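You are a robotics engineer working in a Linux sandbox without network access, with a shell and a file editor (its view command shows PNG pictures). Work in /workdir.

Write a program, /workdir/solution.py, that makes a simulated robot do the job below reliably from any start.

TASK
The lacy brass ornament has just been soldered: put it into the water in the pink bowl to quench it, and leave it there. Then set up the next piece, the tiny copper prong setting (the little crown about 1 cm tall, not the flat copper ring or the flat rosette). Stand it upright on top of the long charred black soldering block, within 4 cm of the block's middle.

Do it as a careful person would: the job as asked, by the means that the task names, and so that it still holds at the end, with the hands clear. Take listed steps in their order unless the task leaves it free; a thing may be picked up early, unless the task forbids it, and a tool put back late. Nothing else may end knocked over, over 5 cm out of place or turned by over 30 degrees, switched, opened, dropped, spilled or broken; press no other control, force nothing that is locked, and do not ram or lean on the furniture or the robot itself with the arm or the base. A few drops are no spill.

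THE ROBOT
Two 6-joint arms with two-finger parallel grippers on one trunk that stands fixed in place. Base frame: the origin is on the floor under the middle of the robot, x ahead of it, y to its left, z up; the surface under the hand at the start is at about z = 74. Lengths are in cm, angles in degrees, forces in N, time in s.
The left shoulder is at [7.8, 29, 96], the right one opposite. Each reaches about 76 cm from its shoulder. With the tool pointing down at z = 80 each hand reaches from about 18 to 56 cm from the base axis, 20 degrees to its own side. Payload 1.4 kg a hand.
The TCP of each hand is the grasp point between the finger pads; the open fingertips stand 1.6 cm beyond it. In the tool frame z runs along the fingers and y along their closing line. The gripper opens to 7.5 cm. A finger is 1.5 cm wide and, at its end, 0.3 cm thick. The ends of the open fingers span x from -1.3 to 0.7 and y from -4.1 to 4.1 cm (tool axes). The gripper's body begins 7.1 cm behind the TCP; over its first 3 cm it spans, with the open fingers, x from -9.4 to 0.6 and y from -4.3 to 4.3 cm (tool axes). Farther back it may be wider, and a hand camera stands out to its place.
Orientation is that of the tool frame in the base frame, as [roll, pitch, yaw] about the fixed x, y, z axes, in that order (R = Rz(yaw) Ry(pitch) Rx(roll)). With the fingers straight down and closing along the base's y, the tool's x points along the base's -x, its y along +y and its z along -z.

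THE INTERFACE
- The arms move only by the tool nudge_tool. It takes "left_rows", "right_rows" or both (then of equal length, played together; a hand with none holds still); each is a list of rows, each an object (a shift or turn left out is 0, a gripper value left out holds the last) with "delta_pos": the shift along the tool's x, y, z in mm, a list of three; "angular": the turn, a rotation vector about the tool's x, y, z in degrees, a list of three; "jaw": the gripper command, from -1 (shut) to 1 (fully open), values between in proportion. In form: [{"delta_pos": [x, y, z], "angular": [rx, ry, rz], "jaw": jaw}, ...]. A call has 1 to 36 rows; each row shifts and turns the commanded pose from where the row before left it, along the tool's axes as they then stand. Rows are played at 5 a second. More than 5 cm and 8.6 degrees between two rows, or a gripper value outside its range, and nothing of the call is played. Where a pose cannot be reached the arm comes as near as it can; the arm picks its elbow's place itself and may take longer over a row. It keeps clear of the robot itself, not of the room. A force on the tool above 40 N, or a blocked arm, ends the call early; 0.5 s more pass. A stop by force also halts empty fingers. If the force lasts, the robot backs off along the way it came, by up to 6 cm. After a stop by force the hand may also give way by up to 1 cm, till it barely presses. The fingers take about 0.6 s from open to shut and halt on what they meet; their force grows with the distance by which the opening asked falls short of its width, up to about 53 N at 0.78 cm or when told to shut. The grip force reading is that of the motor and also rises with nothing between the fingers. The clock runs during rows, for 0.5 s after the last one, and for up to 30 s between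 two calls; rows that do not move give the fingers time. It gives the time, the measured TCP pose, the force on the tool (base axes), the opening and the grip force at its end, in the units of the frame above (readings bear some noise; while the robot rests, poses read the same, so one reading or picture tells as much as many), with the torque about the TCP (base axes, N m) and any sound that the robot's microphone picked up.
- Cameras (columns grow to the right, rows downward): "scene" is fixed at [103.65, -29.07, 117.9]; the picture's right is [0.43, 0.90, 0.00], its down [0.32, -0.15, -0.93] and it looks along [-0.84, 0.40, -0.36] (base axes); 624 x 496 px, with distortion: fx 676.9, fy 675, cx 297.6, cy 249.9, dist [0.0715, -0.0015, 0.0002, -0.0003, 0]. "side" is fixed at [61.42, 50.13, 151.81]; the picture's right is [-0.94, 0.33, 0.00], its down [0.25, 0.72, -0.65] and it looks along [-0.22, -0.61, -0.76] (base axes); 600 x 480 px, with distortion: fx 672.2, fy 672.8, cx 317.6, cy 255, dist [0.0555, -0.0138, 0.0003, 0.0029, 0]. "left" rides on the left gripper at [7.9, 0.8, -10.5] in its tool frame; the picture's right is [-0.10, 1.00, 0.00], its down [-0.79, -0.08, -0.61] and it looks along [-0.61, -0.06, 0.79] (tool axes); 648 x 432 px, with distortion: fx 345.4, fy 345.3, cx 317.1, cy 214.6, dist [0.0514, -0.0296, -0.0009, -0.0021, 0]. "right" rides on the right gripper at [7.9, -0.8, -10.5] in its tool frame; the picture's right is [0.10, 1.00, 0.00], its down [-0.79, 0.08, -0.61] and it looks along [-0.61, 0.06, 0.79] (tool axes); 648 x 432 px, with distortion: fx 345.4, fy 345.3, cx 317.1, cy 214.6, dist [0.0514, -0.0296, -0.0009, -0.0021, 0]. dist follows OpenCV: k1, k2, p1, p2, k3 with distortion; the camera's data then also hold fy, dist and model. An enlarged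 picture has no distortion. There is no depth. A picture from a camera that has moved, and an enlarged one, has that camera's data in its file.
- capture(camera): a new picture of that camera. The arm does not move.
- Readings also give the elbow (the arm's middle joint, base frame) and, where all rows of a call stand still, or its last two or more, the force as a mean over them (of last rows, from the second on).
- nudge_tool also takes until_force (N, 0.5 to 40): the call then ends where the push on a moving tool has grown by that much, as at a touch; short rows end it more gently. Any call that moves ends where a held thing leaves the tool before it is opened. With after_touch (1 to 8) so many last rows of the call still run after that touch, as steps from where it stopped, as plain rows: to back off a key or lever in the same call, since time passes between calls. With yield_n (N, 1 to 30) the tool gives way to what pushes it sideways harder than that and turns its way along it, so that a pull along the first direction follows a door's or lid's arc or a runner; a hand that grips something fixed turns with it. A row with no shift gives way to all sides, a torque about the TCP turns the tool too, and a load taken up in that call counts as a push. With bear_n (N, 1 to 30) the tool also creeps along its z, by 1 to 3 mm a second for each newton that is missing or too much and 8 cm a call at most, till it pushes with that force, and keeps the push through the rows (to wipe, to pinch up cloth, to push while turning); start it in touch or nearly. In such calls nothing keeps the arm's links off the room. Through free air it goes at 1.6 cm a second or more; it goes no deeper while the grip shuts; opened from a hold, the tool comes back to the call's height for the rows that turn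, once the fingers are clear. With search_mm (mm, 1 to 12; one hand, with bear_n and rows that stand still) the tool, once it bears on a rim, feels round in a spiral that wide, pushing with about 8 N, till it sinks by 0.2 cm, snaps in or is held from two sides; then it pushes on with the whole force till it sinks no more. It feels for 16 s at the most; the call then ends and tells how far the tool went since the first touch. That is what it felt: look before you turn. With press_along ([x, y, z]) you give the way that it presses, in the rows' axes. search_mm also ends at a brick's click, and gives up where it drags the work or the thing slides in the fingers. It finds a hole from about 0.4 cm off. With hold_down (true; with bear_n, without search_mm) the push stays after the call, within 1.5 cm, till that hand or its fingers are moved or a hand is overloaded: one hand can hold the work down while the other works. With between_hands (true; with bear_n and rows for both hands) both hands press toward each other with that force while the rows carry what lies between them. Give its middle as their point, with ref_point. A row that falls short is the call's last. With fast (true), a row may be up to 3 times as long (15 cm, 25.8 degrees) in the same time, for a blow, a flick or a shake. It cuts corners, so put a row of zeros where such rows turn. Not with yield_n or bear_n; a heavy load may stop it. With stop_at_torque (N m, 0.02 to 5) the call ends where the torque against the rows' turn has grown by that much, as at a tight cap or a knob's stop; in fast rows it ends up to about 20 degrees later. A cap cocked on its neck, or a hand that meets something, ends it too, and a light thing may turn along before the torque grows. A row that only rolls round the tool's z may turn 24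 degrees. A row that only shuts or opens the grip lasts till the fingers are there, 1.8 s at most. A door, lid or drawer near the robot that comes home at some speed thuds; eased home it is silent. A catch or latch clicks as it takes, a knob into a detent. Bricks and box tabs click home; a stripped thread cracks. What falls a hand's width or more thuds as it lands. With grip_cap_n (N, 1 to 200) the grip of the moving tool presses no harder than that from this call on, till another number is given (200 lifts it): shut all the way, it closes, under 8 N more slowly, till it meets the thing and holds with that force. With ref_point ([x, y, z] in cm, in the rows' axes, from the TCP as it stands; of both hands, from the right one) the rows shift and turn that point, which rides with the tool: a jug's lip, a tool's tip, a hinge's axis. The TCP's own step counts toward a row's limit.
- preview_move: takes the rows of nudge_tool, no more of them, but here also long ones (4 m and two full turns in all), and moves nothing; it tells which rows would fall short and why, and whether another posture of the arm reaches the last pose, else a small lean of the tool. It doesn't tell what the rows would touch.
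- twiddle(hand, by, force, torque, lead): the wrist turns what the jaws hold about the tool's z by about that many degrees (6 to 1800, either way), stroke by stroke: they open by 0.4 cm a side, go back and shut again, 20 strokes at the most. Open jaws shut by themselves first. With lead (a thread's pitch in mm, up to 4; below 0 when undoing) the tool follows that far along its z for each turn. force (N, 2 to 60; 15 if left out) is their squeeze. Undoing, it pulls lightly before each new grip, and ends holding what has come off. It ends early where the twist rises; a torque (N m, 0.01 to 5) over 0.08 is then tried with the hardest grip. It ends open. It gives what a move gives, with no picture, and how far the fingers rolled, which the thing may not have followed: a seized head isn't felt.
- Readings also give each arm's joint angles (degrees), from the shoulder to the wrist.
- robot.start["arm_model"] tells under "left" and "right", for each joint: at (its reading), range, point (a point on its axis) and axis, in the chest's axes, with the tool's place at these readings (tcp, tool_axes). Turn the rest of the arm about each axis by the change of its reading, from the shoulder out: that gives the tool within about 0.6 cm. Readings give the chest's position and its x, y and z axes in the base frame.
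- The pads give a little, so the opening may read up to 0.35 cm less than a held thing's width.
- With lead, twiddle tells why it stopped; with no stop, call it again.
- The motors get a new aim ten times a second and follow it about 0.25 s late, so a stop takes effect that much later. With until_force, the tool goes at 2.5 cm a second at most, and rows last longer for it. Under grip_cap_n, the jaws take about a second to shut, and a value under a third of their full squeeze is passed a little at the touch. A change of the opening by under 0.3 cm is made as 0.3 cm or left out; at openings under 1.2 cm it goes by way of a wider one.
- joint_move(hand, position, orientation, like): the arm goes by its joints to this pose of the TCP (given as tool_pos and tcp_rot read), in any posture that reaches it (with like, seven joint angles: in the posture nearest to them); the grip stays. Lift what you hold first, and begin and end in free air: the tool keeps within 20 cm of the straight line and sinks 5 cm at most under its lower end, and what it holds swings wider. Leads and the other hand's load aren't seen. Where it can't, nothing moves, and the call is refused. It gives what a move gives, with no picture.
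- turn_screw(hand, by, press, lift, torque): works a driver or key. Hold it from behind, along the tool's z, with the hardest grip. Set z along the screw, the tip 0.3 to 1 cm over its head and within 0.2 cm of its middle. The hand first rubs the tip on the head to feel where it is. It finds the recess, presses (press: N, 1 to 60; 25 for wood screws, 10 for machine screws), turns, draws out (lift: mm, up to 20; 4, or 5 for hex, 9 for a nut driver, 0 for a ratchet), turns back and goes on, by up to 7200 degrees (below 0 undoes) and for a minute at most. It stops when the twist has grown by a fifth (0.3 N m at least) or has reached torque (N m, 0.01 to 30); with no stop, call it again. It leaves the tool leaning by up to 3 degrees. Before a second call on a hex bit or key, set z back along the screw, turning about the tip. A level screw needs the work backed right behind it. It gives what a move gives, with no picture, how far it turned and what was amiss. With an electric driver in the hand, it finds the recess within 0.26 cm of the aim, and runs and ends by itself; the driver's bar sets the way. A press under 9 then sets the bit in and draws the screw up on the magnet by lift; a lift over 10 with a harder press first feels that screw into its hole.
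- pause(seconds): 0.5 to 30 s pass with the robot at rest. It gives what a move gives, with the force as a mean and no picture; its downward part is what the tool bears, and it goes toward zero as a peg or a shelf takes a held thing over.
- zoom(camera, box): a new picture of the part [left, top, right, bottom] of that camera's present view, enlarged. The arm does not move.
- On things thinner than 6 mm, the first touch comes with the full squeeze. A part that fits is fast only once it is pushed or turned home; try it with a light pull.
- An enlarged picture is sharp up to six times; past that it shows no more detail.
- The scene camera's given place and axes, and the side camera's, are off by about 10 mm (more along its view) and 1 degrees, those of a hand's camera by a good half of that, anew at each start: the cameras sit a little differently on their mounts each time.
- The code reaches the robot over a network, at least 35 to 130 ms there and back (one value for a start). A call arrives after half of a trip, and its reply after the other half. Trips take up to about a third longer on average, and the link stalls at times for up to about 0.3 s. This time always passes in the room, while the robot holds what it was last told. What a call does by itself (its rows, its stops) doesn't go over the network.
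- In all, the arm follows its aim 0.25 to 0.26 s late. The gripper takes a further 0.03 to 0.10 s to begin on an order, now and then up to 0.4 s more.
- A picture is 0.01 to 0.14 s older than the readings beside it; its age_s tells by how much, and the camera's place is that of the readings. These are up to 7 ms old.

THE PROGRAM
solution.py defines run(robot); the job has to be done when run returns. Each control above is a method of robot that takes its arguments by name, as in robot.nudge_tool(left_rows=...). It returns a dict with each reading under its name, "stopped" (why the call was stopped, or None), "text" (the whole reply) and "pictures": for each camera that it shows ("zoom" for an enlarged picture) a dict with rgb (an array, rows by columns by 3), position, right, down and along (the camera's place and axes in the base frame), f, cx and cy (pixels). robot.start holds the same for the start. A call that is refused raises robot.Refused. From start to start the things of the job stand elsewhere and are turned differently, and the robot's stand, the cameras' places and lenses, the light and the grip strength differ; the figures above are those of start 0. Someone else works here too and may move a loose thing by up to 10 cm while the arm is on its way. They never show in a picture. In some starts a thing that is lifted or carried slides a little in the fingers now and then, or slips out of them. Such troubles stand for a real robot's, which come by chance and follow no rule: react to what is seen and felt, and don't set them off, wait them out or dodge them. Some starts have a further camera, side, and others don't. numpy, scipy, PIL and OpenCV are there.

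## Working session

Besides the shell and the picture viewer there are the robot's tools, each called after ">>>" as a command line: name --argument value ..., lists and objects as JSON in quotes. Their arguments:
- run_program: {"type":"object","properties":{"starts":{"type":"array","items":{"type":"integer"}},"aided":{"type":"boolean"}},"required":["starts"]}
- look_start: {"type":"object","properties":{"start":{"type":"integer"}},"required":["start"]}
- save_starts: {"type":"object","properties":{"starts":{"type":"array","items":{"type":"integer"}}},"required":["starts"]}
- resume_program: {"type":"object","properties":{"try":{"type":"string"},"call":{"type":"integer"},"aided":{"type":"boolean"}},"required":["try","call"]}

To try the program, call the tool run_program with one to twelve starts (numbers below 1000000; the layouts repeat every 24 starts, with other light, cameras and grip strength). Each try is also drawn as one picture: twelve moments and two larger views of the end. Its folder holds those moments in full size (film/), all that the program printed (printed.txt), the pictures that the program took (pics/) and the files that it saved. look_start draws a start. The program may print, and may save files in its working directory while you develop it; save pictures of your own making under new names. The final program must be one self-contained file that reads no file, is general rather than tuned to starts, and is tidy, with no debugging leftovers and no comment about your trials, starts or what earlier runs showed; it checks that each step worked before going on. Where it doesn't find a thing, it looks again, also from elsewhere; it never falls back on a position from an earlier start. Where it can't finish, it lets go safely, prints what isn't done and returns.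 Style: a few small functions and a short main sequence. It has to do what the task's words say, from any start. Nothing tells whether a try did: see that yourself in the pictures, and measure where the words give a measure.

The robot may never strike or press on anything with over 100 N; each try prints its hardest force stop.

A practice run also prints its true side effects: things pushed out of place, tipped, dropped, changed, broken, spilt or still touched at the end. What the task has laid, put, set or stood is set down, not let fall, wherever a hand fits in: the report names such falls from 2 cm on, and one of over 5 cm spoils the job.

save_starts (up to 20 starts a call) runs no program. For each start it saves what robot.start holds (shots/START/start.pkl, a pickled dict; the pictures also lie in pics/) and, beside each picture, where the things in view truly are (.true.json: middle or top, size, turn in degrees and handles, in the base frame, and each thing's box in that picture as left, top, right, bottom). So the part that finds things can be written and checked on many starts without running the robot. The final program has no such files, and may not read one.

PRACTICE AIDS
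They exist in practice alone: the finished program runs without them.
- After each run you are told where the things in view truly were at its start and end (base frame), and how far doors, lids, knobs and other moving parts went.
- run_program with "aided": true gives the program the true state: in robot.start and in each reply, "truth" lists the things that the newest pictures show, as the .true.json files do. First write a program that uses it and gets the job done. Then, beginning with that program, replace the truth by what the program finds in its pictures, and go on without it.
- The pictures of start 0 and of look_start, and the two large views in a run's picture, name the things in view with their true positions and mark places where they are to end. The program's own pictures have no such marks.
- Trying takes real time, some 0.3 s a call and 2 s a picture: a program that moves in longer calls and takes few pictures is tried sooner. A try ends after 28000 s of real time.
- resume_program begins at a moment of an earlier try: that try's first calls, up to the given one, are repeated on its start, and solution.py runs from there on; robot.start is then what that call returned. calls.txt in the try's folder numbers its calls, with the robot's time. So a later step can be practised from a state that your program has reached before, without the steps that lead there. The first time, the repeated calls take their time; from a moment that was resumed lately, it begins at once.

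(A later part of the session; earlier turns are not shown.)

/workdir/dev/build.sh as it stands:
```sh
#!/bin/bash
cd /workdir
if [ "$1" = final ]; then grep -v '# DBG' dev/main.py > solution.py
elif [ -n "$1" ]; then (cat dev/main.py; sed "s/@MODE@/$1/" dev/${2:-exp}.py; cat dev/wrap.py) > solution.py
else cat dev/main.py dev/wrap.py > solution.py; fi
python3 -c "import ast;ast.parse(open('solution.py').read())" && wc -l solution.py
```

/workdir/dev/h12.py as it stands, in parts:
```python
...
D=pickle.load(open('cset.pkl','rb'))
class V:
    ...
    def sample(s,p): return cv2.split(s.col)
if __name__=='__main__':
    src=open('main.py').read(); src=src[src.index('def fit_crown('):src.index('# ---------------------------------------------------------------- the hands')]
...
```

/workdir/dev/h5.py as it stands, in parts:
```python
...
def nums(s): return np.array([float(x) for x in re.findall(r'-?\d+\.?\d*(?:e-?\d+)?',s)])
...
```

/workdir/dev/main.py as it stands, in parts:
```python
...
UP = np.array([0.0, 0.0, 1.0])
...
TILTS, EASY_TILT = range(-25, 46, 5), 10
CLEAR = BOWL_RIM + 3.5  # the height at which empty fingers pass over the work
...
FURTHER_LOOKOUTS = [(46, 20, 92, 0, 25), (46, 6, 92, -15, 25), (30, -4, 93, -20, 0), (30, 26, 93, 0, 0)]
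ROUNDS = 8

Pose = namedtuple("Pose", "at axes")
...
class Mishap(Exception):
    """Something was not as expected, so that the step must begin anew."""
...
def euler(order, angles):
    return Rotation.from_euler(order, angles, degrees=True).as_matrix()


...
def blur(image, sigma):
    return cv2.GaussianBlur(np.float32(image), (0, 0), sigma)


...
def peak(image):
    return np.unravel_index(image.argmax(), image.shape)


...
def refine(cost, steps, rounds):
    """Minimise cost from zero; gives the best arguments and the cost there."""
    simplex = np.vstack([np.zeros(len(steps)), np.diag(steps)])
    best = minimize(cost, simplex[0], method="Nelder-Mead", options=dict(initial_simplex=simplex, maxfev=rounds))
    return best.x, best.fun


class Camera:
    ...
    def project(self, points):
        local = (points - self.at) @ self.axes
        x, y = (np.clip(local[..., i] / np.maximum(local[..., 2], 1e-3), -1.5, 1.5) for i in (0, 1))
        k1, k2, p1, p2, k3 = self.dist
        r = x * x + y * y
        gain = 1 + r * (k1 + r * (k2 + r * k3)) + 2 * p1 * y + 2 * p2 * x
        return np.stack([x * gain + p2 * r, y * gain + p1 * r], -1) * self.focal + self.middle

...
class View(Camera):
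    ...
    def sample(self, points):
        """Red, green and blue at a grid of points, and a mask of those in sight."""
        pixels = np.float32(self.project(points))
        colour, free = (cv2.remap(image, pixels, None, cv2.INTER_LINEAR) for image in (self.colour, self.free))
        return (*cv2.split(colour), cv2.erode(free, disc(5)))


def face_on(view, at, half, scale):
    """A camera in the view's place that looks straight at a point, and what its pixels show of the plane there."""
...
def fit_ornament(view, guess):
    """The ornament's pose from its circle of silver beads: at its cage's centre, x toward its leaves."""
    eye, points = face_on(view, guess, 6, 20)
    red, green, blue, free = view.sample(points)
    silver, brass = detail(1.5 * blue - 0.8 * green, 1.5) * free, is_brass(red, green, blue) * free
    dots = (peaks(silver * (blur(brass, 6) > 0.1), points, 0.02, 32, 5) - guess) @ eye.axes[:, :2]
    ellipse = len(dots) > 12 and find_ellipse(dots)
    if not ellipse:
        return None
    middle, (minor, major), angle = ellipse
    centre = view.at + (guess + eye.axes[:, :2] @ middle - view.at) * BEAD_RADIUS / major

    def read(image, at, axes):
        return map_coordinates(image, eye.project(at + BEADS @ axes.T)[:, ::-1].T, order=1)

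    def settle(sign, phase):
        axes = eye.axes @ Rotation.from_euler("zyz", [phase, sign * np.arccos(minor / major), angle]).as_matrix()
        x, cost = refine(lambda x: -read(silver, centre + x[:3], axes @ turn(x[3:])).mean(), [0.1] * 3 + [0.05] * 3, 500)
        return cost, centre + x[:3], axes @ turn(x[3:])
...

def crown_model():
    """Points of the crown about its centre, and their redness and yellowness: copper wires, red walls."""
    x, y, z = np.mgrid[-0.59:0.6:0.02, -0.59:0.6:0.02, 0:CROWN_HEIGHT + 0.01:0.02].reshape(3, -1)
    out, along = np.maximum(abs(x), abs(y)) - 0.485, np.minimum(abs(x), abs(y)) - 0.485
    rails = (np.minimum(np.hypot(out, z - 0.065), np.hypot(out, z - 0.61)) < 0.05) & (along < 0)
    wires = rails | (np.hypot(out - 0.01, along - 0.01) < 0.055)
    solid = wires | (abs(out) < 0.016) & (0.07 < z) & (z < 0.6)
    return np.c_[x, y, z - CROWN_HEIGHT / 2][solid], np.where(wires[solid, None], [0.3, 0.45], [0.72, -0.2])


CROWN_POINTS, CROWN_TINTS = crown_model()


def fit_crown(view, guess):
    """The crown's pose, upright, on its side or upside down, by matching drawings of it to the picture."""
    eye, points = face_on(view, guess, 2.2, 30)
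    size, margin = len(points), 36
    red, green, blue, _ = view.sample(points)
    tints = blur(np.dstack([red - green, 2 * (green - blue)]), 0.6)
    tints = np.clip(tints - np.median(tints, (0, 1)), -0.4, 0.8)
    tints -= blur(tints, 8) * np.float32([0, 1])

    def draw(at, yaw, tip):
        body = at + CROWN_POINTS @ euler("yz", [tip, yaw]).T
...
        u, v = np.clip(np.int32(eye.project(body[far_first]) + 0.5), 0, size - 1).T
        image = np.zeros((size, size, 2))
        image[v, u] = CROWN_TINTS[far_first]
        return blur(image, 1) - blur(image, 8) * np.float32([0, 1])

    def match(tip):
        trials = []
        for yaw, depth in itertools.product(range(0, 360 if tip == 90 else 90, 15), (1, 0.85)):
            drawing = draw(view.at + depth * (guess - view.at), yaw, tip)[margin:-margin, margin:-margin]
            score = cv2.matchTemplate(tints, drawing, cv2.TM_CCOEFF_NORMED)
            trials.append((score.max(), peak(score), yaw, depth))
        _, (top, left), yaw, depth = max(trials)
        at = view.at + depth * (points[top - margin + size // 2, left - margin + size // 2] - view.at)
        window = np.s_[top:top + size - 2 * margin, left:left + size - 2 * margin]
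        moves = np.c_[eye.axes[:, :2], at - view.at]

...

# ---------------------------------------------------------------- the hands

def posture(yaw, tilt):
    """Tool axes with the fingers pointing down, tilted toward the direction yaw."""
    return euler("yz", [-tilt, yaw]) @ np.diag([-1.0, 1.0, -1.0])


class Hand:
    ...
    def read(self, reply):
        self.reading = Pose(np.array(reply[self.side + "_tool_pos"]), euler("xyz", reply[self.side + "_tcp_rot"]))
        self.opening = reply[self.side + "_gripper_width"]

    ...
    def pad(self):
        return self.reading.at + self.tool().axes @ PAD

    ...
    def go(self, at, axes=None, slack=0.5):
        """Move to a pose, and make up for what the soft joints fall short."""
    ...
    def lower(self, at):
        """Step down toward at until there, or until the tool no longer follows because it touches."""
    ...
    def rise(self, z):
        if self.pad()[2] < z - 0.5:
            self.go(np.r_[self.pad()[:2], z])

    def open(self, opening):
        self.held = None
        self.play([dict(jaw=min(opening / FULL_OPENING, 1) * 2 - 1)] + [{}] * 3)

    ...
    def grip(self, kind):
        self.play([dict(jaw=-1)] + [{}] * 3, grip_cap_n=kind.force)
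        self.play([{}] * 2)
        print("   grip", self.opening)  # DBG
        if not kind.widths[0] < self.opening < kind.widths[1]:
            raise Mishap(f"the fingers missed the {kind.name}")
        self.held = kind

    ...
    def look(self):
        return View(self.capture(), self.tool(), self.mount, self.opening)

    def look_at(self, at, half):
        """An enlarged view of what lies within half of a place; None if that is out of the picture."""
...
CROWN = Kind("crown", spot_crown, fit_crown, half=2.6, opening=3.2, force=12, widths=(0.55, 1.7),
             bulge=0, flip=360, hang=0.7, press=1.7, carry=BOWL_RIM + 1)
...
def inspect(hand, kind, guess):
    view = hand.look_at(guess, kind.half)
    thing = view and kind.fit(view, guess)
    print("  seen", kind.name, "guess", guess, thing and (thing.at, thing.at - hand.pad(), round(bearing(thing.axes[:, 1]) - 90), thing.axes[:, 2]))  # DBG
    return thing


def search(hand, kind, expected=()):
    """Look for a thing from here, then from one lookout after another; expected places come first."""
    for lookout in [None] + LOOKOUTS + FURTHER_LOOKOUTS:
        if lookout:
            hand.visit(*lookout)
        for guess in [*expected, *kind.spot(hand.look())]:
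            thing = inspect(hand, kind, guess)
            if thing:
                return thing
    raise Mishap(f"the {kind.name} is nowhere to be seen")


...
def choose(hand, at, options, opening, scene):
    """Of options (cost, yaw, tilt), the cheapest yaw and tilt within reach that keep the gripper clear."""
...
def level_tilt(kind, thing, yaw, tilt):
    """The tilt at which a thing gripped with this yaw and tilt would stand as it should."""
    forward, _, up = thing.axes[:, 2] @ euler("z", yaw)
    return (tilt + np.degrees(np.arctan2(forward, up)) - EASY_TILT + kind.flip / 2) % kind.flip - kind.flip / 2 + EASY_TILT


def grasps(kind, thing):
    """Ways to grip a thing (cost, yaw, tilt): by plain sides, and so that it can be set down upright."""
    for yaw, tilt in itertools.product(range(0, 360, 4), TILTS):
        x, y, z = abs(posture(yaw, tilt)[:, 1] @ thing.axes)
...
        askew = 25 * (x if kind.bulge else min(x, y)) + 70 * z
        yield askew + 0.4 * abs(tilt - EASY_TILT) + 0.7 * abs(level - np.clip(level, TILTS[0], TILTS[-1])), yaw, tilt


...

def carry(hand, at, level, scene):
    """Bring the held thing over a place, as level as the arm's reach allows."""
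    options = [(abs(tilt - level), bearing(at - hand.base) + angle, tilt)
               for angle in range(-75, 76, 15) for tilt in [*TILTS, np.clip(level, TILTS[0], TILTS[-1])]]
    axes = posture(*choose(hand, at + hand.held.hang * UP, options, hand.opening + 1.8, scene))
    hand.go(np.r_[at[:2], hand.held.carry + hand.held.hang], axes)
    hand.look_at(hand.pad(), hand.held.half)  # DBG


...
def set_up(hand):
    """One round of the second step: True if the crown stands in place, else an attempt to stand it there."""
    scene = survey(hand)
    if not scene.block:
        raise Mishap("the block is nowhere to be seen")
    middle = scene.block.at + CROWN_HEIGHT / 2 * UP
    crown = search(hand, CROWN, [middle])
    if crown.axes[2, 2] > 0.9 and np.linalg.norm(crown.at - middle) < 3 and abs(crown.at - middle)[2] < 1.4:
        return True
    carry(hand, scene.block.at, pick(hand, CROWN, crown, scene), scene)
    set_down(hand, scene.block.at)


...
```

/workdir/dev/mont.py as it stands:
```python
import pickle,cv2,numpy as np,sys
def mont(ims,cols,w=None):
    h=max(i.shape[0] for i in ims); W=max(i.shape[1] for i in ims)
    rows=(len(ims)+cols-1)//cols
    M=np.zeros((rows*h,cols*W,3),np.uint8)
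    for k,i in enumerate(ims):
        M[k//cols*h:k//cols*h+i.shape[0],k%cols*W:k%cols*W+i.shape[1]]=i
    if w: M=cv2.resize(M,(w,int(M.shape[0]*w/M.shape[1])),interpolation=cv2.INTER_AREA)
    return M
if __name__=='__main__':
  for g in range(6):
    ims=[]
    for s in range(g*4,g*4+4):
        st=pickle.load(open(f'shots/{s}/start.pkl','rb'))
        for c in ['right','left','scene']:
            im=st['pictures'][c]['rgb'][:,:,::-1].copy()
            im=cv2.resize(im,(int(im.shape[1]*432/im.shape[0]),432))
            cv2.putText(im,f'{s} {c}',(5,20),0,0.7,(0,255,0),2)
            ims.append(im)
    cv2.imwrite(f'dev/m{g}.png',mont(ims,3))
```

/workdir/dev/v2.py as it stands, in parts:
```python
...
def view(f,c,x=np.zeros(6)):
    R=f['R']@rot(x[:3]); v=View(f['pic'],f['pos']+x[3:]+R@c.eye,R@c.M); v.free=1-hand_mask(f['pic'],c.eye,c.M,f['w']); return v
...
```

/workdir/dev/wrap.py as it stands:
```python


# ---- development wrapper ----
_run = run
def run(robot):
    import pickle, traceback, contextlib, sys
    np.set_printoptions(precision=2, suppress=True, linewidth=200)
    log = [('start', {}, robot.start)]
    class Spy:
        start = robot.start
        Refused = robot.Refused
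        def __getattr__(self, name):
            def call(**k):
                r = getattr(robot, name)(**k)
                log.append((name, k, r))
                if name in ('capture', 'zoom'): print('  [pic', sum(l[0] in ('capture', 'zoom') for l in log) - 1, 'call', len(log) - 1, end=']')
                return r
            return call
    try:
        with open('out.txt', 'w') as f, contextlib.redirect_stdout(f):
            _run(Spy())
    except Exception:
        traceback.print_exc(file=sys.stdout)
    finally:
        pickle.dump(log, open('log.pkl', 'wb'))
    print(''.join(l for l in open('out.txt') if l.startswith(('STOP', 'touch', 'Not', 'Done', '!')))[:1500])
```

```bash
cd /workdir/dev && python3 - <<'E'
s=open('main.py').read()
old=s[s.index('def crown_model():'):s.index('# ---------------------------------------------------------------- the hands')]
new='''def crown_model():
    """Points of the crown's basket about its centre, their redness and yellowness, and points of its prongs."""
    x, y, z = points = np.mgrid[-0.59:0.6:0.02, -0.59:0.6:0.02, -0.33:0.58:0.02].reshape(3, -1)
    out, along = np.maximum(abs(x), abs(y)) - 0.485, np.minimum(abs(x), abs(y)) - 0.485
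    posts = np.hypot(out - 0.01, along - 0.01) < 0.05
    wires = posts | (np.hypot(out, abs(z) - 0.27) < 0.045) & (along < 0)
    basket = (wires | (abs(out) < 0.016) & (abs(z) < 0.27)) & (z < 0.34)
    return points.T[basket], np.where(wires[basket, None], [0.3, 0.35], [0.72, -0.15]), points.T[posts & (z > 0.34)]


BASKET, BASKET_TINTS, PRONGS = crown_model()


def fit_crown(view, guess):
    """The crown's pose, z toward its prongs, by matching drawings of it, standing and lying, to the picture."""
    eye, points = face_on(view, guess.at, 2.2, 30)
    size, margin = len(points), 36
    red, green, blue, _ = view.sample(points)
    tints = blur(np.dstack([red - green, 2 * (green - blue)]), 0.6)
    tints = np.clip(tints - np.median(tints, (0, 1)), -0.4, 0.8)
    tints[..., 1] -= blur(tints[..., 1], 8)

    def paint(body, colours):
        far_first = np.argsort(-body @ eye.axes[:, 2])
        u, v = np.clip(np.int32(eye.project(body[far_first]) + 0.5), 0, size - 1).T
        image = np.zeros((size, size, 2))
        image[v, u] = np.broadcast_to(colours, (len(body), 2))[far_first]
        return blur(image, 1)

    def draw(at, axes):
        image = paint(at + BASKET @ axes.T, BASKET_TINTS)
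        image[..., 1] -= blur(image[..., 1], 8)
        return image

    def match(tip):
        trials = []
        for yaw, depth in itertools.product(range(0, 90 + tip, 15), (1, 0.85)):
            drawing = draw(view.at + depth * (guess.at - view.at), euler("yz", [tip, yaw]))
            score = cv2.matchTemplate(tints, drawing[margin:-margin, margin:-margin], cv2.TM_CCOEFF_NORMED)
            trials.append((score.max(), peak(score), yaw, depth))
        _, (top, left), yaw, depth = max(trials)
        ray = depth * (points[top - margin + size // 2, left - margin + size // 2] - view.at)
        window = np.s_[top:top + size - 2 * margin, left:left + size - 2 * margin]

        def pose(x):
            shift = np.c_[eye.axes[:, :2], ray] @ x[:3].clip(-0.2, 0.2)
            return Pose(view.at + ray + shift, euler("yz", [tip, yaw + x[3]]))

        x, cost = refine(lambda x: -cv2.matchTemplate(tints[window], draw(*pose(x))[window], cv2.TM_CCOEFF_NORMED)[0, 0],
                         [0.04, 0.04, 0.05, 7], 120)
        return -cost, pose(x)

    def prongs(axes):
        outside = np.clip(1 - 3 * paint(at + BASKET @ axes.T, 1), 0, 1)
        return (paint(at + PRONGS @ axes.T, 1) * outside * (tints - 0.12)).sum()

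    fits = match(0), match(90)
    score, (at, axes) = max(fits, key=lambda fit: fit[0] + 0.025 * abs(fit[1].axes[:, 2] @ guess.axes[:, 2]))
    print('   crown', np.array([f[0] for f in fits]), np.array([prongs(axes), prongs(axes * [-1, 1, -1])]).round())  # DBG
    axes = max(axes, axes * [-1, 1, -1], key=prongs)
    return Pose(at + 0.11 * axes[:, 2], axes) if score > 0.75 else None


'''
s=s.replace(old,new); open('main.py','w').write(s)
E
cat > h13.py <<'E'
import sys,io,contextlib,multiprocessing as mp
from h12 import *
from h5 import nums
def job(a):
    i,reps=a; d=D[i]
    src=open('main.py').read(); src=src[src.index('def crown_model('):src.index('# ---------------------------------------------------------------- the hands')]
    for x,y in reps: assert x in src,x; src=src.replace(x,y)
    if getattr(job,'k',None)!=reps: exec(src,main.__dict__); job.k=reps
    o=io.StringIO(); ax=np.eye(3)
    if d['pos'] and 20<d['t']['tilt']<160: ax=np.ones((3,3))*0
    with contextlib.redirect_stdout(o): P=main.fit_crown(V(d),Pose(d['guess'],ax))
    return nums(o.getvalue()),P
def ev(reps,verbose=False,sub=1):
    idx=[i for i,d in enumerate(D) if not d['pos'] or d['t']['tilt']>5 or i%sub==0]
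    with mp.Pool(2) as p: R=p.map(job,[(i,reps) for i in idx],chunksize=8)
    M={0:[],90:[],180:[]}; neg=[]; pos=[]; dz=[]
    for i,(s,P) in zip(idx,R):
        d=D[i]
        if not d['pos']: neg.append(s[:2].max()); continue
        t=d['t']['tilt']; k=0 if t<20 else 2 if t>160 else 1
        pos.append(s[:2].max()); m=np.array([(s[0]-s[1])*(-1 if k==1 else 1), [s[2]-s[3],abs(s[2]-s[3]),s[3]-s[2]][k]]); M[k*90].append(m)
        h=d['at'][2]-d['t']['centre'][2]
        if P and h>25: dz.append(P.at[2]-d['t']['centre'][2])
        if verbose and (m[0]<.025 or m[1]<12): print(d['run'][-7:],d['j'],t,s,P and P.axes[:,2].round(1),round(h))
    for k in M: m=np.array(M[k]); print(k,len(m),'min',m.min(0),'p10',np.percentile(m,10,axis=0),'med',np.median(m,0))
    print('neg',np.sort(neg)[-5:],'pos',np.sort(pos)[:6],np.median(pos).round(3),'dz',np.mean(dz).round(2),np.std(dz).round(2),flush=True)
if __name__=='__main__':
    cv2.setNumThreads(0); ev([],True)
E
OMP_NUM_THREADS=1 timeout 550 python3 h13.py
```

```text
_start2 30 0 [  0.91   0.73   1.   -10.  ] [0. 0. 1.] 33
_start2 31 0 [ 0.93  0.8  -2.   -5.  ] [0. 0. 1.] 15
_start2 32 0 [ 0.94  0.93  2.   -7.  ] [0. 0. 1.] 11
_start2 34 0 [ 0.93  0.76  5.   -6.  ] [0. 0. 1.] 8
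_start2 35 0 [ 0.93  0.76  4.   -7.  ] [0. 0. 1.] 8
_start2 47 0 [ 0.88  0.68 -3.   -5.  ] [0. 0. 1.] 30
_start1 27 0 [ 0.93  0.67 -2.   -8.  ] [0. 0. 1.] 32
_start1 28 0 [ 0.95  0.89  3.   -6.  ] [0. 0. 1.] 15
_start1 29 0 [ 0.95  0.94  2.   -7.  ] [0. 0. 1.] 11
_start1 30 0 [ 0.95  0.86  3.   -7.  ] [0. 0. 1.] 10
_start1 41 0 [ 0.89  0.58 -2.   -4.  ] [0. 0. 1.] 29
_start4 38 0 [ 0.94  0.79  1.   -8.  ] [0. 0. 1.] 33
_start4 39 0 [ 0.95  0.72  0.   -6.  ] [0. 0. 1.] 18
_start4 40 0 [ 0.95  0.82  2.   -7.  ] [0. 0. 1.] 14
_start4 41 0 [ 0.94  0.9   3.   -7.  ] [0. 0. 1.] 12
_start4 42 0 [ 0.94  0.93  3.   -8.  ] [0. 0. 1.] 11
_start4 52 0 [ 0.85  0.54 -3.   -2.  ] [-0. -0. -1.] 30
_start5 29 0 [ 0.93  0.9   4.   -6.  ] [0. 0. 1.] 14
_start5 43 0 [ 0.86  0.68 -3.   -5.  ] [0. 0. 1.] 29
_start6 27 0 [ 0.91  0.67 -1.   -9.  ] [0. 0. 1.] 32
_start6 28 0 [ 0.93  0.58 -0.   -3.  ] [0. 0. 1.] 17
_start6 29 0 [ 0.93  0.71 -1.   -4.  ] [0. 0. 1.] 13
_start6 30 0 [ 0.93  0.81 -0.   -5.  ] [0. 0. 1.] 11
_start6 31 0 [ 0.93  0.89  0.   -4.  ] [0. 0. 1.] 10
_start6 41 0 [ 0.87  0.6  -3.   -3.  ] [0. 0. 1.] 29
_start9 40 0 [ 0.93  0.92  3.   -6.  ] [0. 0. 1.] 32
_start9 41 0 [ 0.95  0.91  3.   -8.  ] [0. 0. 1.] 15
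_start9 54 0 [ 0.93  0.86  2.   -9.  ] [0. 0. 1.] 32
_start9 55 0 [ 0.95  0.84  1.   -7.  ] [0. 0. 1.] 16
_start9 56 0 [ 0.95  0.93  4.   -7.  ] [0. 0. 1.] 12
_start9 68 0 [ 0.9   0.69 -3.   -4.  ] [0. 0. 1.] 29
start17 7 0 [ 0.92  0.73  2.   -7.  ] [0. 0. 1.] 33
start17 8 0 [ 0.94  0.65 -1.   -4.  ] [0. 0. 1.] 18
start17 9 0 [ 0.95  0.79  1.   -5.  ] [0. 0. 1.] 14
start17 10 0 [ 0.95  0.87  1.   -6.  ] [0. 0. 1.] 12
start17 11 0 [ 0.95  0.93  2.   -6.  ] [0. 0. 1.] 10
start17 21 0 [ 0.94  0.66  1.   -4.  ] [0. 0. 1.] 18
start17 22 0 [ 0.94  0.75  1.   -5.  ] [0. 0. 1.] 14
start17 23 0 [ 0.95  0.86  3.   -5.  ] [0. 0. 1.] 12
start17 24 0 [ 0.95  0.94  4.   -6.  ] [0. 0. 1.] 10
start17 34 0 [ 0.85  0.5  -4.   -2.  ] [-0. -0. -1.] 29
start18 7 0 [ 0.95  0.89  2.   -6.  ] [0. 0. 1.] 33
start18 8 0 [ 0.95  0.67  2.   -6.  ] [0. 0. 1.] 19
start18 9 0 [ 0.95  0.77  2.   -6.  ] [0. 0. 1.] 15
start18 10 0 [ 0.95  0.87  5.   -6.  ] [0. 0. 1.] 13
start18 32 90 [ 0.95  0.97  3.   -9.  ] [0.9 0.4 0. ] 13
start18 33 90 [ 0.92  0.96  2.   -8.  ] [0.9 0.4 0. ] 11
start18 34 90 [ 0.78  0.96  1.   -8.  ] [0.9 0.4 0. ] 9
start18 44 90 [ 0.64  0.93 -9.    1.  ] [ 0.7 -0.7 -0. ] 30
start18 78 0 [ 0.9   0.65 -2.   -3.  ] [0. 0. 1.] 30
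start19 8 0 [ 0.95  0.93  6.   -9.  ] [0. 0. 1.] 15
start19 20 180 [ 0.91  0.8  -8.    2.  ] [-0. -0. -1.] 33
start19 21 180 [ 0.94  0.8  -8.    2.  ] [-0. -0. -1.] 16
start19 22 180 [ 0.95  0.91 -9.    1.  ] [-0. -0. -1.] 12
start19 23 180 [  0.95   0.94 -10.     3.  ] [-0. -0. -1.] 10
start19 34 180 [ 0.87  0.56 -3.    1.  ] [-0. -0. -1.] 29
start20 8 0 [ 0.94  0.83  3.   -6.  ] [0. 0. 1.] 15
start20 9 0 [ 0.95  0.91  4.   -5.  ] [0. 0. 1.] 12
start20 10 0 [ 0.95  0.93  5.   -5.  ] [0. 0. 1.] 11
start20 20 90 [  0.92   0.96  -1.   -11.  ] [1.  0.1 0. ] 32
start20 21 90 [ 0.82  0.97 -1.   -8.  ] [1.  0.2 0. ] 13
start20 22 90 [ 0.75  0.96 -1.   -7.  ] [1.  0.1 0. ] 10
start20 23 90 [ 0.6   0.95 -2.   -8.  ] [1.  0.1 0. ] 8
start20 24 90 [ 0.5   0.92 -2.   -5.  ] [1.  0.1 0. ] 6
start20 34 180 [ 0.92  0.67 -4.    0.  ] [-0. -0. -1.] 29
start20 48 180 [ 0.92  0.66 -4.    1.  ] [-0. -0. -1.] 29
start20 66 90 [ 0.64  0.94  3.   -6.  ] [0.1 1.  0. ] 9
start20 67 90 [ 0.57  0.93  2.   -5.  ] [0.1 1.  0. ] 7
start20 68 90 [ 0.47  0.9   1.   -4.  ] [0.1 1.  0. ] 6
start20 69 90 [ 0.34  0.74 -1.   -3.  ] None 3
start20 70 90 [ 0.32  0.73 -1.   -2.  ] None 3
start20 71 90 [ 0.3   0.71 -2.   -2.  ] None 3
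start20 72 90 [ 0.28  0.71 -1.   -1.  ] None 3
start20 82 0 [ 0.94  0.66 -3.   -4.  ] [0. 0. 1.] 29
0 80 min [ 0.01 -2.  ] p10 [0.02 2.  ] med [ 0.16 10.  ]
90 36 min [0.02 0.  ] p10 [0.05 2.5 ] med [ 0.37 13.  ]
180 22 min [0.01 4.  ] p10 [0.11 5.5 ] med [ 0.2 21.5]
neg [0.72 0.72 0.72 0.72 0.72] pos [0.71 0.71 0.73 0.74 0.84 0.85] 0.94 dz 0.02 0.63
```

```bash
cd /workdir/dev && python3 - <<'E'
s=open('main.py').read()
def rep(a,b):
    global s
    assert s.count(a)==1,(s.count(a),a)
    s=s.replace(a,b)
rep("(tints - 0.12)).sum()","(tints - 0.07)).sum() + axes[:, 2] @ guess.axes[:, 2]")
rep("if score > 0.75 else None","if score > 0.78 else None")
rep("face_on(view, guess, 6, 20)","face_on(view, guess.at, 6, 20)")
rep("0.02, 32, 5) - guess)","0.02, 32, 5) - guess.at)")
rep("(guess + eye.axes[:, :2] @ middle","(guess.at + eye.axes[:, :2] @ middle")
rep("view = hand.look_at(guess, kind.half)","view = hand.look_at(guess.at, kind.half)")
rep('"guess", guess, thing','"guess", guess.at, thing')
rep('''        for guess in [*expected, *kind.spot(hand.look())]:
            thing = inspect(hand, kind, guess)''','''        for place in [*expected, *kind.spot(hand.look())]:
            thing = inspect(hand, kind, Pose(place, np.eye(3)))''')
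old=s[s.index("def grasps("):s.index("def carry(")]
rep(old,'''def choose_grasp(hand, kind, thing, scene):
    """The yaw and tilt that take a thing by plain sides, and so that it can be set down as it should stand."""
    options = []
    for yaw, tilt in itertools.product(range(0, 360, 4), TILTS):
        x, y, z = abs(posture(yaw, tilt)[:, 1] @ thing.axes)
        level = level_tilt(kind, thing, yaw, tilt)
        askew, unlevel = 25 * (x if kind.bulge else min(x, y)) + 70 * z, abs(level - np.clip(level, TILTS[0], TILTS[-1]))
        options.append((askew + 0.4 * abs(tilt - EASY_TILT) + 0.7 * unlevel, yaw, tilt))
    return choose(hand, thing.at + 0.25 * UP, options, kind.opening, scene)


def grip_point(kind, thing, axes):
    """Where the pads take a thing: a little above its centre, and midway between its sides."""
    return thing.at + 0.25 * UP + kind.bulge * (thing.axes[:, 0] @ axes[:, 1]) * axes[:, 1]


def close_in(hand, kind, thing, axes, height=None):
    """Hover over a thing, at first clear of all the work, and see that it is still there; gives its pose anew."""
    at = grip_point(kind, thing, axes)
    height = height or max(6, CLEAR - 1 - at[2])
    hand.go(at + height * UP - max(height - 3.5, 0) * axes[:, 2] * (1 - UP), axes, slack=0.15 + 0.1 * height)
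    seen = inspect(hand, kind, thing)
    if np.linalg.norm(seen.at - thing.at) > 1.5 + 0.3 * height if seen else height > 2:
        raise Mishap(f"the {kind.name} has moved")
    return seen or thing


def pick(hand, kind, thing, scene):
    """Close in on a thing, watching it all the way, and lift it. Gives the tilt to set it down with."""
    yaw, tilt = choose_grasp(hand, kind, thing, scene)
    axes, drift = posture(yaw, tilt), np.zeros(3)
    hand.open(kind.opening)
    for height in (None, 3.5, 1.8):
        thing = close_in(hand, kind, thing, axes, height)
    for slack in (0.42, 0.42, 0.6, 0.9):
        at = grip_point(kind, thing, axes) - drift
        hand.go(at + 1.8 * UP, slack=0.6)
        hand.lower(at - kind.press * UP)
        thing = inspect(hand, kind, thing) or thing
        miss = hand.pad() - grip_point(kind, thing, axes)
        if np.linalg.norm(miss) < slack:
            hand.grip(kind._replace(hang=kind.hang + kind.half / 2 * np.hypot(*thing.axes[:2, 2])))
            hand.rise(kind.carry + hand.held.hang)
            hand.look_at(hand.pad(), kind.half)  # DBG
            return level_tilt(kind, thing, yaw, tilt)
        drift = 0.7 * np.clip(hand.pad() - at, -1, 1) * (1 - UP)
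    raise Mishap(f"the fingers do not get to the {kind.name}")


''')
rep('''    crown = search(hand, CROWN, [middle])
    if crown.axes[2, 2] > 0.9 and np.linalg.norm(crown.at - middle) < 3 and abs(crown.at - middle)[2] < 1.4:''','''    crown = search(hand, CROWN, [middle])
    crown = close_in(hand, CROWN, crown, posture(*choose_grasp(hand, CROWN, crown, scene)))
    if crown.axes[2, 2] > 0.9 and np.linalg.norm((crown.at - middle)[:2]) < 2.5 and abs(crown.at - middle)[2] < 1.7:''')
rep("ROUNDS = 8","ROUNDS = 10")
open('main.py','w').write(s)
s=open('h13.py').read().replace("m[1]<12","m[1]<5").replace("m[0]<.025 or ","")
open('h13.py','w').write(s)
E
OMP_NUM_THREADS=1 timeout 550 python3 h13.py; ./build.sh crown
```

```text
_start1 41 0 [ 0.89  0.58  1.   -3.  ] [0. 0. 1.] 29
_start4 52 0 [ 0.85  0.54 -1.   -2.  ] [0. 0. 1.] 30
_start6 41 0 [ 0.87  0.6   0.   -3.  ] [0. 0. 1.] 29
_start9 68 0 [ 0.9   0.69  1.   -3.  ] [0. 0. 1.] 29
start17 34 0 [ 0.85  0.5  -1.   -2.  ] [0. 0. 1.] 29
start18 78 0 [ 0.9   0.65  1.   -2.  ] [0. 0. 1.] 30
start19 34 180 [ 0.87  0.56 -0.    1.  ] [-0. -0. -1.] 29
start20 24 90 [ 0.5   0.92 -1.   -3.  ] [1.  0.1 0. ] 6
start20 34 180 [ 0.92  0.67 -1.    2.  ] [-0. -0. -1.] 29
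start20 48 180 [ 0.92  0.66 -1.    2.  ] [-0. -0. -1.] 29
start20 69 90 [ 0.34  0.74 -0.   -2.  ] None 3
start20 70 90 [ 0.32  0.73 -0.   -2.  ] None 3
start20 71 90 [ 0.3   0.71 -1.   -1.  ] None 3
start20 72 90 [ 0.28  0.71 -0.   -0.  ] None 3
start20 82 0 [ 0.94  0.66  1.   -3.  ] [0. 0. 1.] 29
0 80 min [0.01 1.  ] p10 [0.02 5.  ] med [ 0.16 13.  ]
90 36 min [0.02 0.  ] p10 [0.05 2.  ] med [ 0.37 12.5 ]
180 22 min [0.01 1.  ] p10 [0.11 3.4 ] med [ 0.2 20. ]
neg [0.72 0.72 0.72 0.72 0.72] pos [0.71 0.71 0.73 0.74 0.84 0.85] 0.94 dz 0.04 0.63
862 solution.py
```

>>> run_program --starts '[18,19,20,22]' --aided true

```text
start 18: the program ran to its end; ended at 181 s after 157 calls; force stops 0; side effects: none; picture: runs/013_start18/film.png
truly, at the start (base frame, cm): brass filigree ornament middle [35.4, -9.1, 78.2], turned -90.0 degrees; pink quench bowl middle [49.0, -13.0, 76.8], turned -90.0 degrees; copper prong setting middle [52.9, 14.6, 74.4], turned -169.0 degrees; charred soldering block middle [33.6, 1.8, 76.1], turned -90.0 degrees; round wooden block middle [30.3, -17.5, 78.1], turned -90.0 degrees; flux brush middle [23.7, -11.4, 76.8], turned -91.0 degrees; flux dish middle [23.9, -13.6, 75.5], turned -90.0 degrees; sooted clay tile middle [28.9, 2.4, 74.4], turned -90.0 degrees; copper halo ring middle [23.5, -22.8, 74.1], turned -90.0 degrees; broken black tile middle [38.7, 4.8, 74.4], turned -90.0 degrees; steel binding wire middle [29.0, -26.0, 74.0], turned -90.0 degrees; tiny copper rosette middle [43.5, -23.1, 74.1], turned -90.0 degrees; jump ring middle [31.5, -30.2, 74.0], turned -90.0 degrees; chain nose pliers handle middle [23.4, -31.7, 74.5], turned to 0.0 degrees (shut 0.0, open 35.0); chain nose pliers middle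 [26.2, -31.6, 74.5], turned -90.0 degrees; bent wire snippet middle [33.9, -32.7, 74.0], turned -90.0 degrees
truly, at the end (base frame, cm): brass filigree ornament middle [35.4, -9.1, 78.2], turned -90.0 degrees; pink quench bowl middle [49.0, -13.0, 76.8], turned -90.0 degrees; copper prong setting middle [34.0, 1.0, 77.8], turned 134.0 degrees; charred soldering block middle [33.6, 1.7, 76.1], turned -90.0 degrees; chain nose pliers middle [26.2, -31.6, 74.5], turned -90.0 degrees; bent copper strip middle [29.6, -34.9, 74.0], turned -90.0 degrees; chain nose pliers handle middle [23.4, -31.7, 74.5], turned to 0.0 degrees (shut 0.0, open 35.0); jump ring middle [31.5, -30.2, 74.0], turned -90.0 degrees; brass square middle [31.6, -39.4, 74.0], turned -90.0 degrees; bright copper wire middle [31.2, -41.4, 74.2], turned -90.0 degrees; bright copper wire middle [34.1, -38.9, 74.1], turned -90.0 degrees; steel binding wire middle [29.0, -26.0, 74.0], turned -90.0 degrees; thick copper wire middle [32.2, -41.9, 74.1], turned -90.0 degrees; clay crucible middle [35.5, -43.2, 75.4], turned -98.0 degrees; fine copper wire middle [29.2, -43.3, 74.0], turned -90.0 degrees; round wooden block middle [30.3, -17.5, 78.1], turned -90.0 degrees
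truly, parts that move: chain nose pliers handle turns from 0 (shut) to 35 (open) degrees: 0 at the start, 0 to 0 on the way, 0 at the end; blue lined tool drawer slides from 0 (shut) to 330 (open) mm: 0 at the start, 0 to 0 on the way, 0 at the end
! drop at [47.74 11.24 81.16] 0.2798674552590437
! dropped on purpose
Done: the ornament lies in the water and the crown stands on the block.

start 19: the program ran to its end; ended at 145 s after 122 calls; force stops 0; side effects: none; picture: runs/013_start19/film.png
truly, at the start (base frame, cm): brass filigree ornament middle [35.4, -9.1, 78.2], turned -90.0 degrees; pink quench bowl middle [49.0, -13.0, 76.8], turned -90.0 degrees; copper prong setting middle [59.0, 9.7, 74.4], turned 22.0 degrees; charred soldering block middle [33.6, 1.8, 76.1], turned -90.0 degrees; round wooden block middle [30.3, -17.5, 78.1], turned -90.0 degrees; flux brush middle [23.7, -11.4, 76.8], turned -91.0 degrees; flux dish middle [23.9, -13.6, 75.5], turned -90.0 degrees; sooted clay tile middle [28.9, 2.4, 74.4], turned -90.0 degrees; copper halo ring middle [23.5, -22.8, 74.1], turned -90.0 degrees; broken black tile middle [38.7, 4.8, 74.4], turned -90.0 degrees; steel binding wire middle [29.0, -26.0, 74.0], turned -90.0 degrees; jump ring middle [31.5, -30.2, 74.0], turned -90.0 degrees; tiny copper rosette middle [43.5, -23.1, 74.1], turned -90.0 degrees; chain nose pliers handle middle [23.4, -31.7, 74.5], turned to 0.0 degrees (shut 0.0, open 35.0); chain nose pliers middle [26.2, -31.6, 74.5], turned -90.0 degrees; bent wire snippet middle [33.9, -32.7, 74.0], turned -90.0 degrees
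truly, at the end (base frame, cm): brass filigree ornament middle [35.4, -9.1, 78.2], turned -90.0 degrees; pink quench bowl middle [49.0, -13.0, 76.8], turned -90.0 degrees; copper prong setting middle [33.7, 1.5, 77.8], turned 44.0 degrees; charred soldering block middle [33.7, 1.8, 76.1], turned -90.0 degrees; chain nose pliers middle [26.2, -31.6, 74.5], turned -90.0 degrees; bent copper strip middle [29.6, -34.9, 74.0], turned -90.0 degrees; chain nose pliers handle middle [23.4, -31.7, 74.5], turned to 0.0 degrees (shut 0.0, open 35.0); jump ring middle [31.5, -30.2, 74.0], turned -90.0 degrees; brass square middle [31.6, -39.4, 74.0], turned -90.0 degrees; bright copper wire middle [31.2, -41.4, 74.2], turned -90.0 degrees; bright copper wire middle [34.1, -38.9, 74.1], turned -90.0 degrees; thick copper wire middle [32.2, -41.9, 74.1], turned -90.0 degrees; steel binding wire middle [29.0, -26.0, 74.0], turned -90.0 degrees; clay crucible middle [35.5, -43.2, 75.4], turned -98.0 degrees; fine copper wire middle [29.2, -43.3, 74.0], turned -90.0 degrees; round wooden block middle [30.3, -17.5, 78.1], turned -90.0 degrees
truly, parts that move: chain nose pliers handle turns from 0 (shut) to 35 (open) degrees: 0 at the start, 0 to 0 on the way, 0 at the end; blue lined tool drawer slides from 0 (shut) to 330 (open) mm: 0 at the start, 0 to 0 on the way, 0 at the end
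! drop at [50.49  7.31 81.36] 0.3386492852134905
! dropped on purpose
Done: the ornament lies in the water and the crown stands on the block.

start 20: the program ran to its end; ended at 166 s after 156 calls; force stops 0; side effects: none; picture: runs/013_start20/film.png
truly, at the start (base frame, cm): brass filigree ornament middle [40.4, -4.1, 78.2], turned -90.0 degrees; pink quench bowl middle [54.0, -8.0, 76.8], turned -90.0 degrees; copper prong setting middle [58.3, 14.9, 74.4], turned 45.0 degrees; charred soldering block middle [38.6, 6.8, 76.1], turned -90.0 degrees; round wooden block middle [35.3, -12.5, 78.1], turned -90.0 degrees; flux brush middle [28.7, -6.4, 76.8], turned -91.0 degrees; flux dish middle [28.9, -8.6, 75.5], turned -90.0 degrees; copper halo ring middle [28.5, -17.8, 74.1], turned -90.0 degrees; sooted clay tile middle [33.9, 7.4, 74.4], turned -90.0 degrees; steel binding wire middle [34.0, -21.0, 74.0], turned -90.0 degrees; chain nose pliers handle middle [28.4, -26.7, 74.5], turned to 0.0 degrees (shut 0.0, open 35.0); broken black tile middle [43.7, 9.8, 74.4], turned -90.0 degrees; jump ring middle [36.5, -25.2, 74.0], turned -90.0 degrees; chain nose pliers middle [31.2, -26.6, 74.5], turned -90.0 degrees; bent copper strip middle [34.6, -29.9, 74.0], turned -90.0 degrees; tiny copper rosette middle [48.5, -18.1, 74.1], turned -90.0 degrees
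truly, at the end (base frame, cm): brass filigree ornament middle [40.4, -4.1, 78.2], turned -90.0 degrees; pink quench bowl middle [54.0, -8.0, 76.8], turned -90.0 degrees; copper prong setting middle [39.5, 6.2, 77.8], turned -38.0 degrees; charred soldering block middle [38.6, 6.7, 76.1], turned -90.0 degrees; chain nose pliers middle [31.2, -26.6, 74.5], turned -90.0 degrees; chain nose pliers handle middle [28.4, -26.7, 74.5], turned to 0.0 degrees (shut 0.0, open 35.0); fine copper wire middle [34.2, -38.3, 74.0], turned -90.0 degrees; bent copper strip middle [34.6, -29.9, 74.0], turned -90.0 degrees; bright copper wire middle [36.2, -36.4, 74.2], turned -90.0 degrees; brass square middle [36.6, -34.4, 74.0], turned -90.0 degrees; thick copper wire middle [37.2, -36.9, 74.1], turned -90.0 degrees; clay crucible middle [40.5, -38.2, 75.4], turned -98.0 degrees; rusty chasing punch middle [34.4, -44.2, 74.6], turned -90.0 degrees; bright copper wire middle [39.1, -33.9, 74.1], turned -90.0 degrees; fine copper wire middle [35.1, -43.9, 74.0], turned -90.0 degrees; fine copper wire middle [34.9, -44.2, 74.0], turned -90.0 degrees
truly, parts that move: chain nose pliers handle turns from 0 (shut) to 35 (open) degrees: 0 at the start, 0 to 0 on the way, 0 at the end; blue lined tool drawer slides from 0 (shut) to 330 (open) mm: 0 at the start, 0 to 0 on the way, 0 at the end
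! drop at [48.73  9.85 81.58] 0.507669440802709
! dropped on purpose
Done: the ornament lies in the water and the crown stands on the block.

start 22: the program ran to its end; ended at 138 s after 119 calls; force stops 0; side effects: none; picture: runs/013_start22/film.png
truly, at the start (base frame, cm): brass filigree ornament middle [35.4, -9.1, 78.2], turned -90.0 degrees; pink quench bowl middle [49.0, -13.0, 76.8], turned -90.0 degrees; copper prong setting middle [48.3, 6.6, 74.4], turned -88.0 degrees; charred soldering block middle [33.6, 1.8, 76.1], turned -90.0 degrees; round wooden block middle [30.3, -17.5, 78.1], turned -90.0 degrees; flux brush middle [23.7, -11.4, 76.8], turned -91.0 degrees; sooted clay tile middle [28.9, 2.4, 74.4], turned -90.0 degrees; flux dish middle [23.9, -13.6, 75.5], turned -90.0 degrees; broken black tile middle [38.7, 4.8, 74.4], turned -90.0 degrees; copper halo ring middle [23.5, -22.8, 74.1], turned -90.0 degrees; steel binding wire middle [29.0, -26.0, 74.0], turned -90.0 degrees; tiny copper rosette middle [43.5, -23.1, 74.1], turned -90.0 degrees; jump ring middle [31.5, -30.2, 74.0], turned -90.0 degrees; chain nose pliers handle middle [23.4, -31.7, 74.5], turned to 0.0 degrees (shut 0.0, open 35.0); bent wire snippet middle [33.9, -32.7, 74.0], turned -90.0 degrees; chain nose pliers middle [26.2, -31.6, 74.5], turned -90.0 degrees
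truly, at the end (base frame, cm): brass filigree ornament middle [35.4, -9.0, 78.2], turned -90.0 degrees; pink quench bowl middle [49.0, -13.0, 76.8], turned -90.0 degrees; copper prong setting middle [33.9, 2.1, 77.8], turned -136.0 degrees; charred soldering block middle [33.7, 1.8, 76.1], turned -90.0 degrees; chain nose pliers middle [26.2, -31.6, 74.5], turned -90.0 degrees; bent copper strip middle [29.6, -34.9, 74.0], turned -90.0 degrees; chain nose pliers handle middle [23.4, -31.7, 74.5], turned to 0.0 degrees (shut 0.0, open 35.0); jump ring middle [31.5, -30.2, 74.0], turned -90.0 degrees; brass square middle [31.6, -39.4, 74.0], turned -90.0 degrees; bright copper wire middle [31.2, -41.4, 74.2], turned -90.0 degrees; bright copper wire middle [34.1, -38.9, 74.1], turned -90.0 degrees; thick copper wire middle [32.2, -41.9, 74.1], turned -90.0 degrees; steel binding wire middle [29.0, -26.0, 74.0], turned -90.0 degrees; clay crucible middle [35.5, -43.2, 75.4], turned -98.0 degrees; fine copper wire middle [29.2, -43.3, 74.0], turned -90.0 degrees; round wooden block middle [30.3, -17.5, 78.1], turned -90.0 degrees
truly, parts that move: chain nose pliers handle turns from 0 (shut) to 35 (open) degrees: 0 at the start, 0 to 0 on the way, 0 at the end; blue lined tool drawer slides from 0 (shut) to 330 (open) mm: 0 at the start, 0 to 0 on the way, 0 at the end
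! drop at [42.64  3.88 81.31] 0.3733274530049326
! dropped on purpose
Done: the ornament lies in the water and the crown stands on the block.
```

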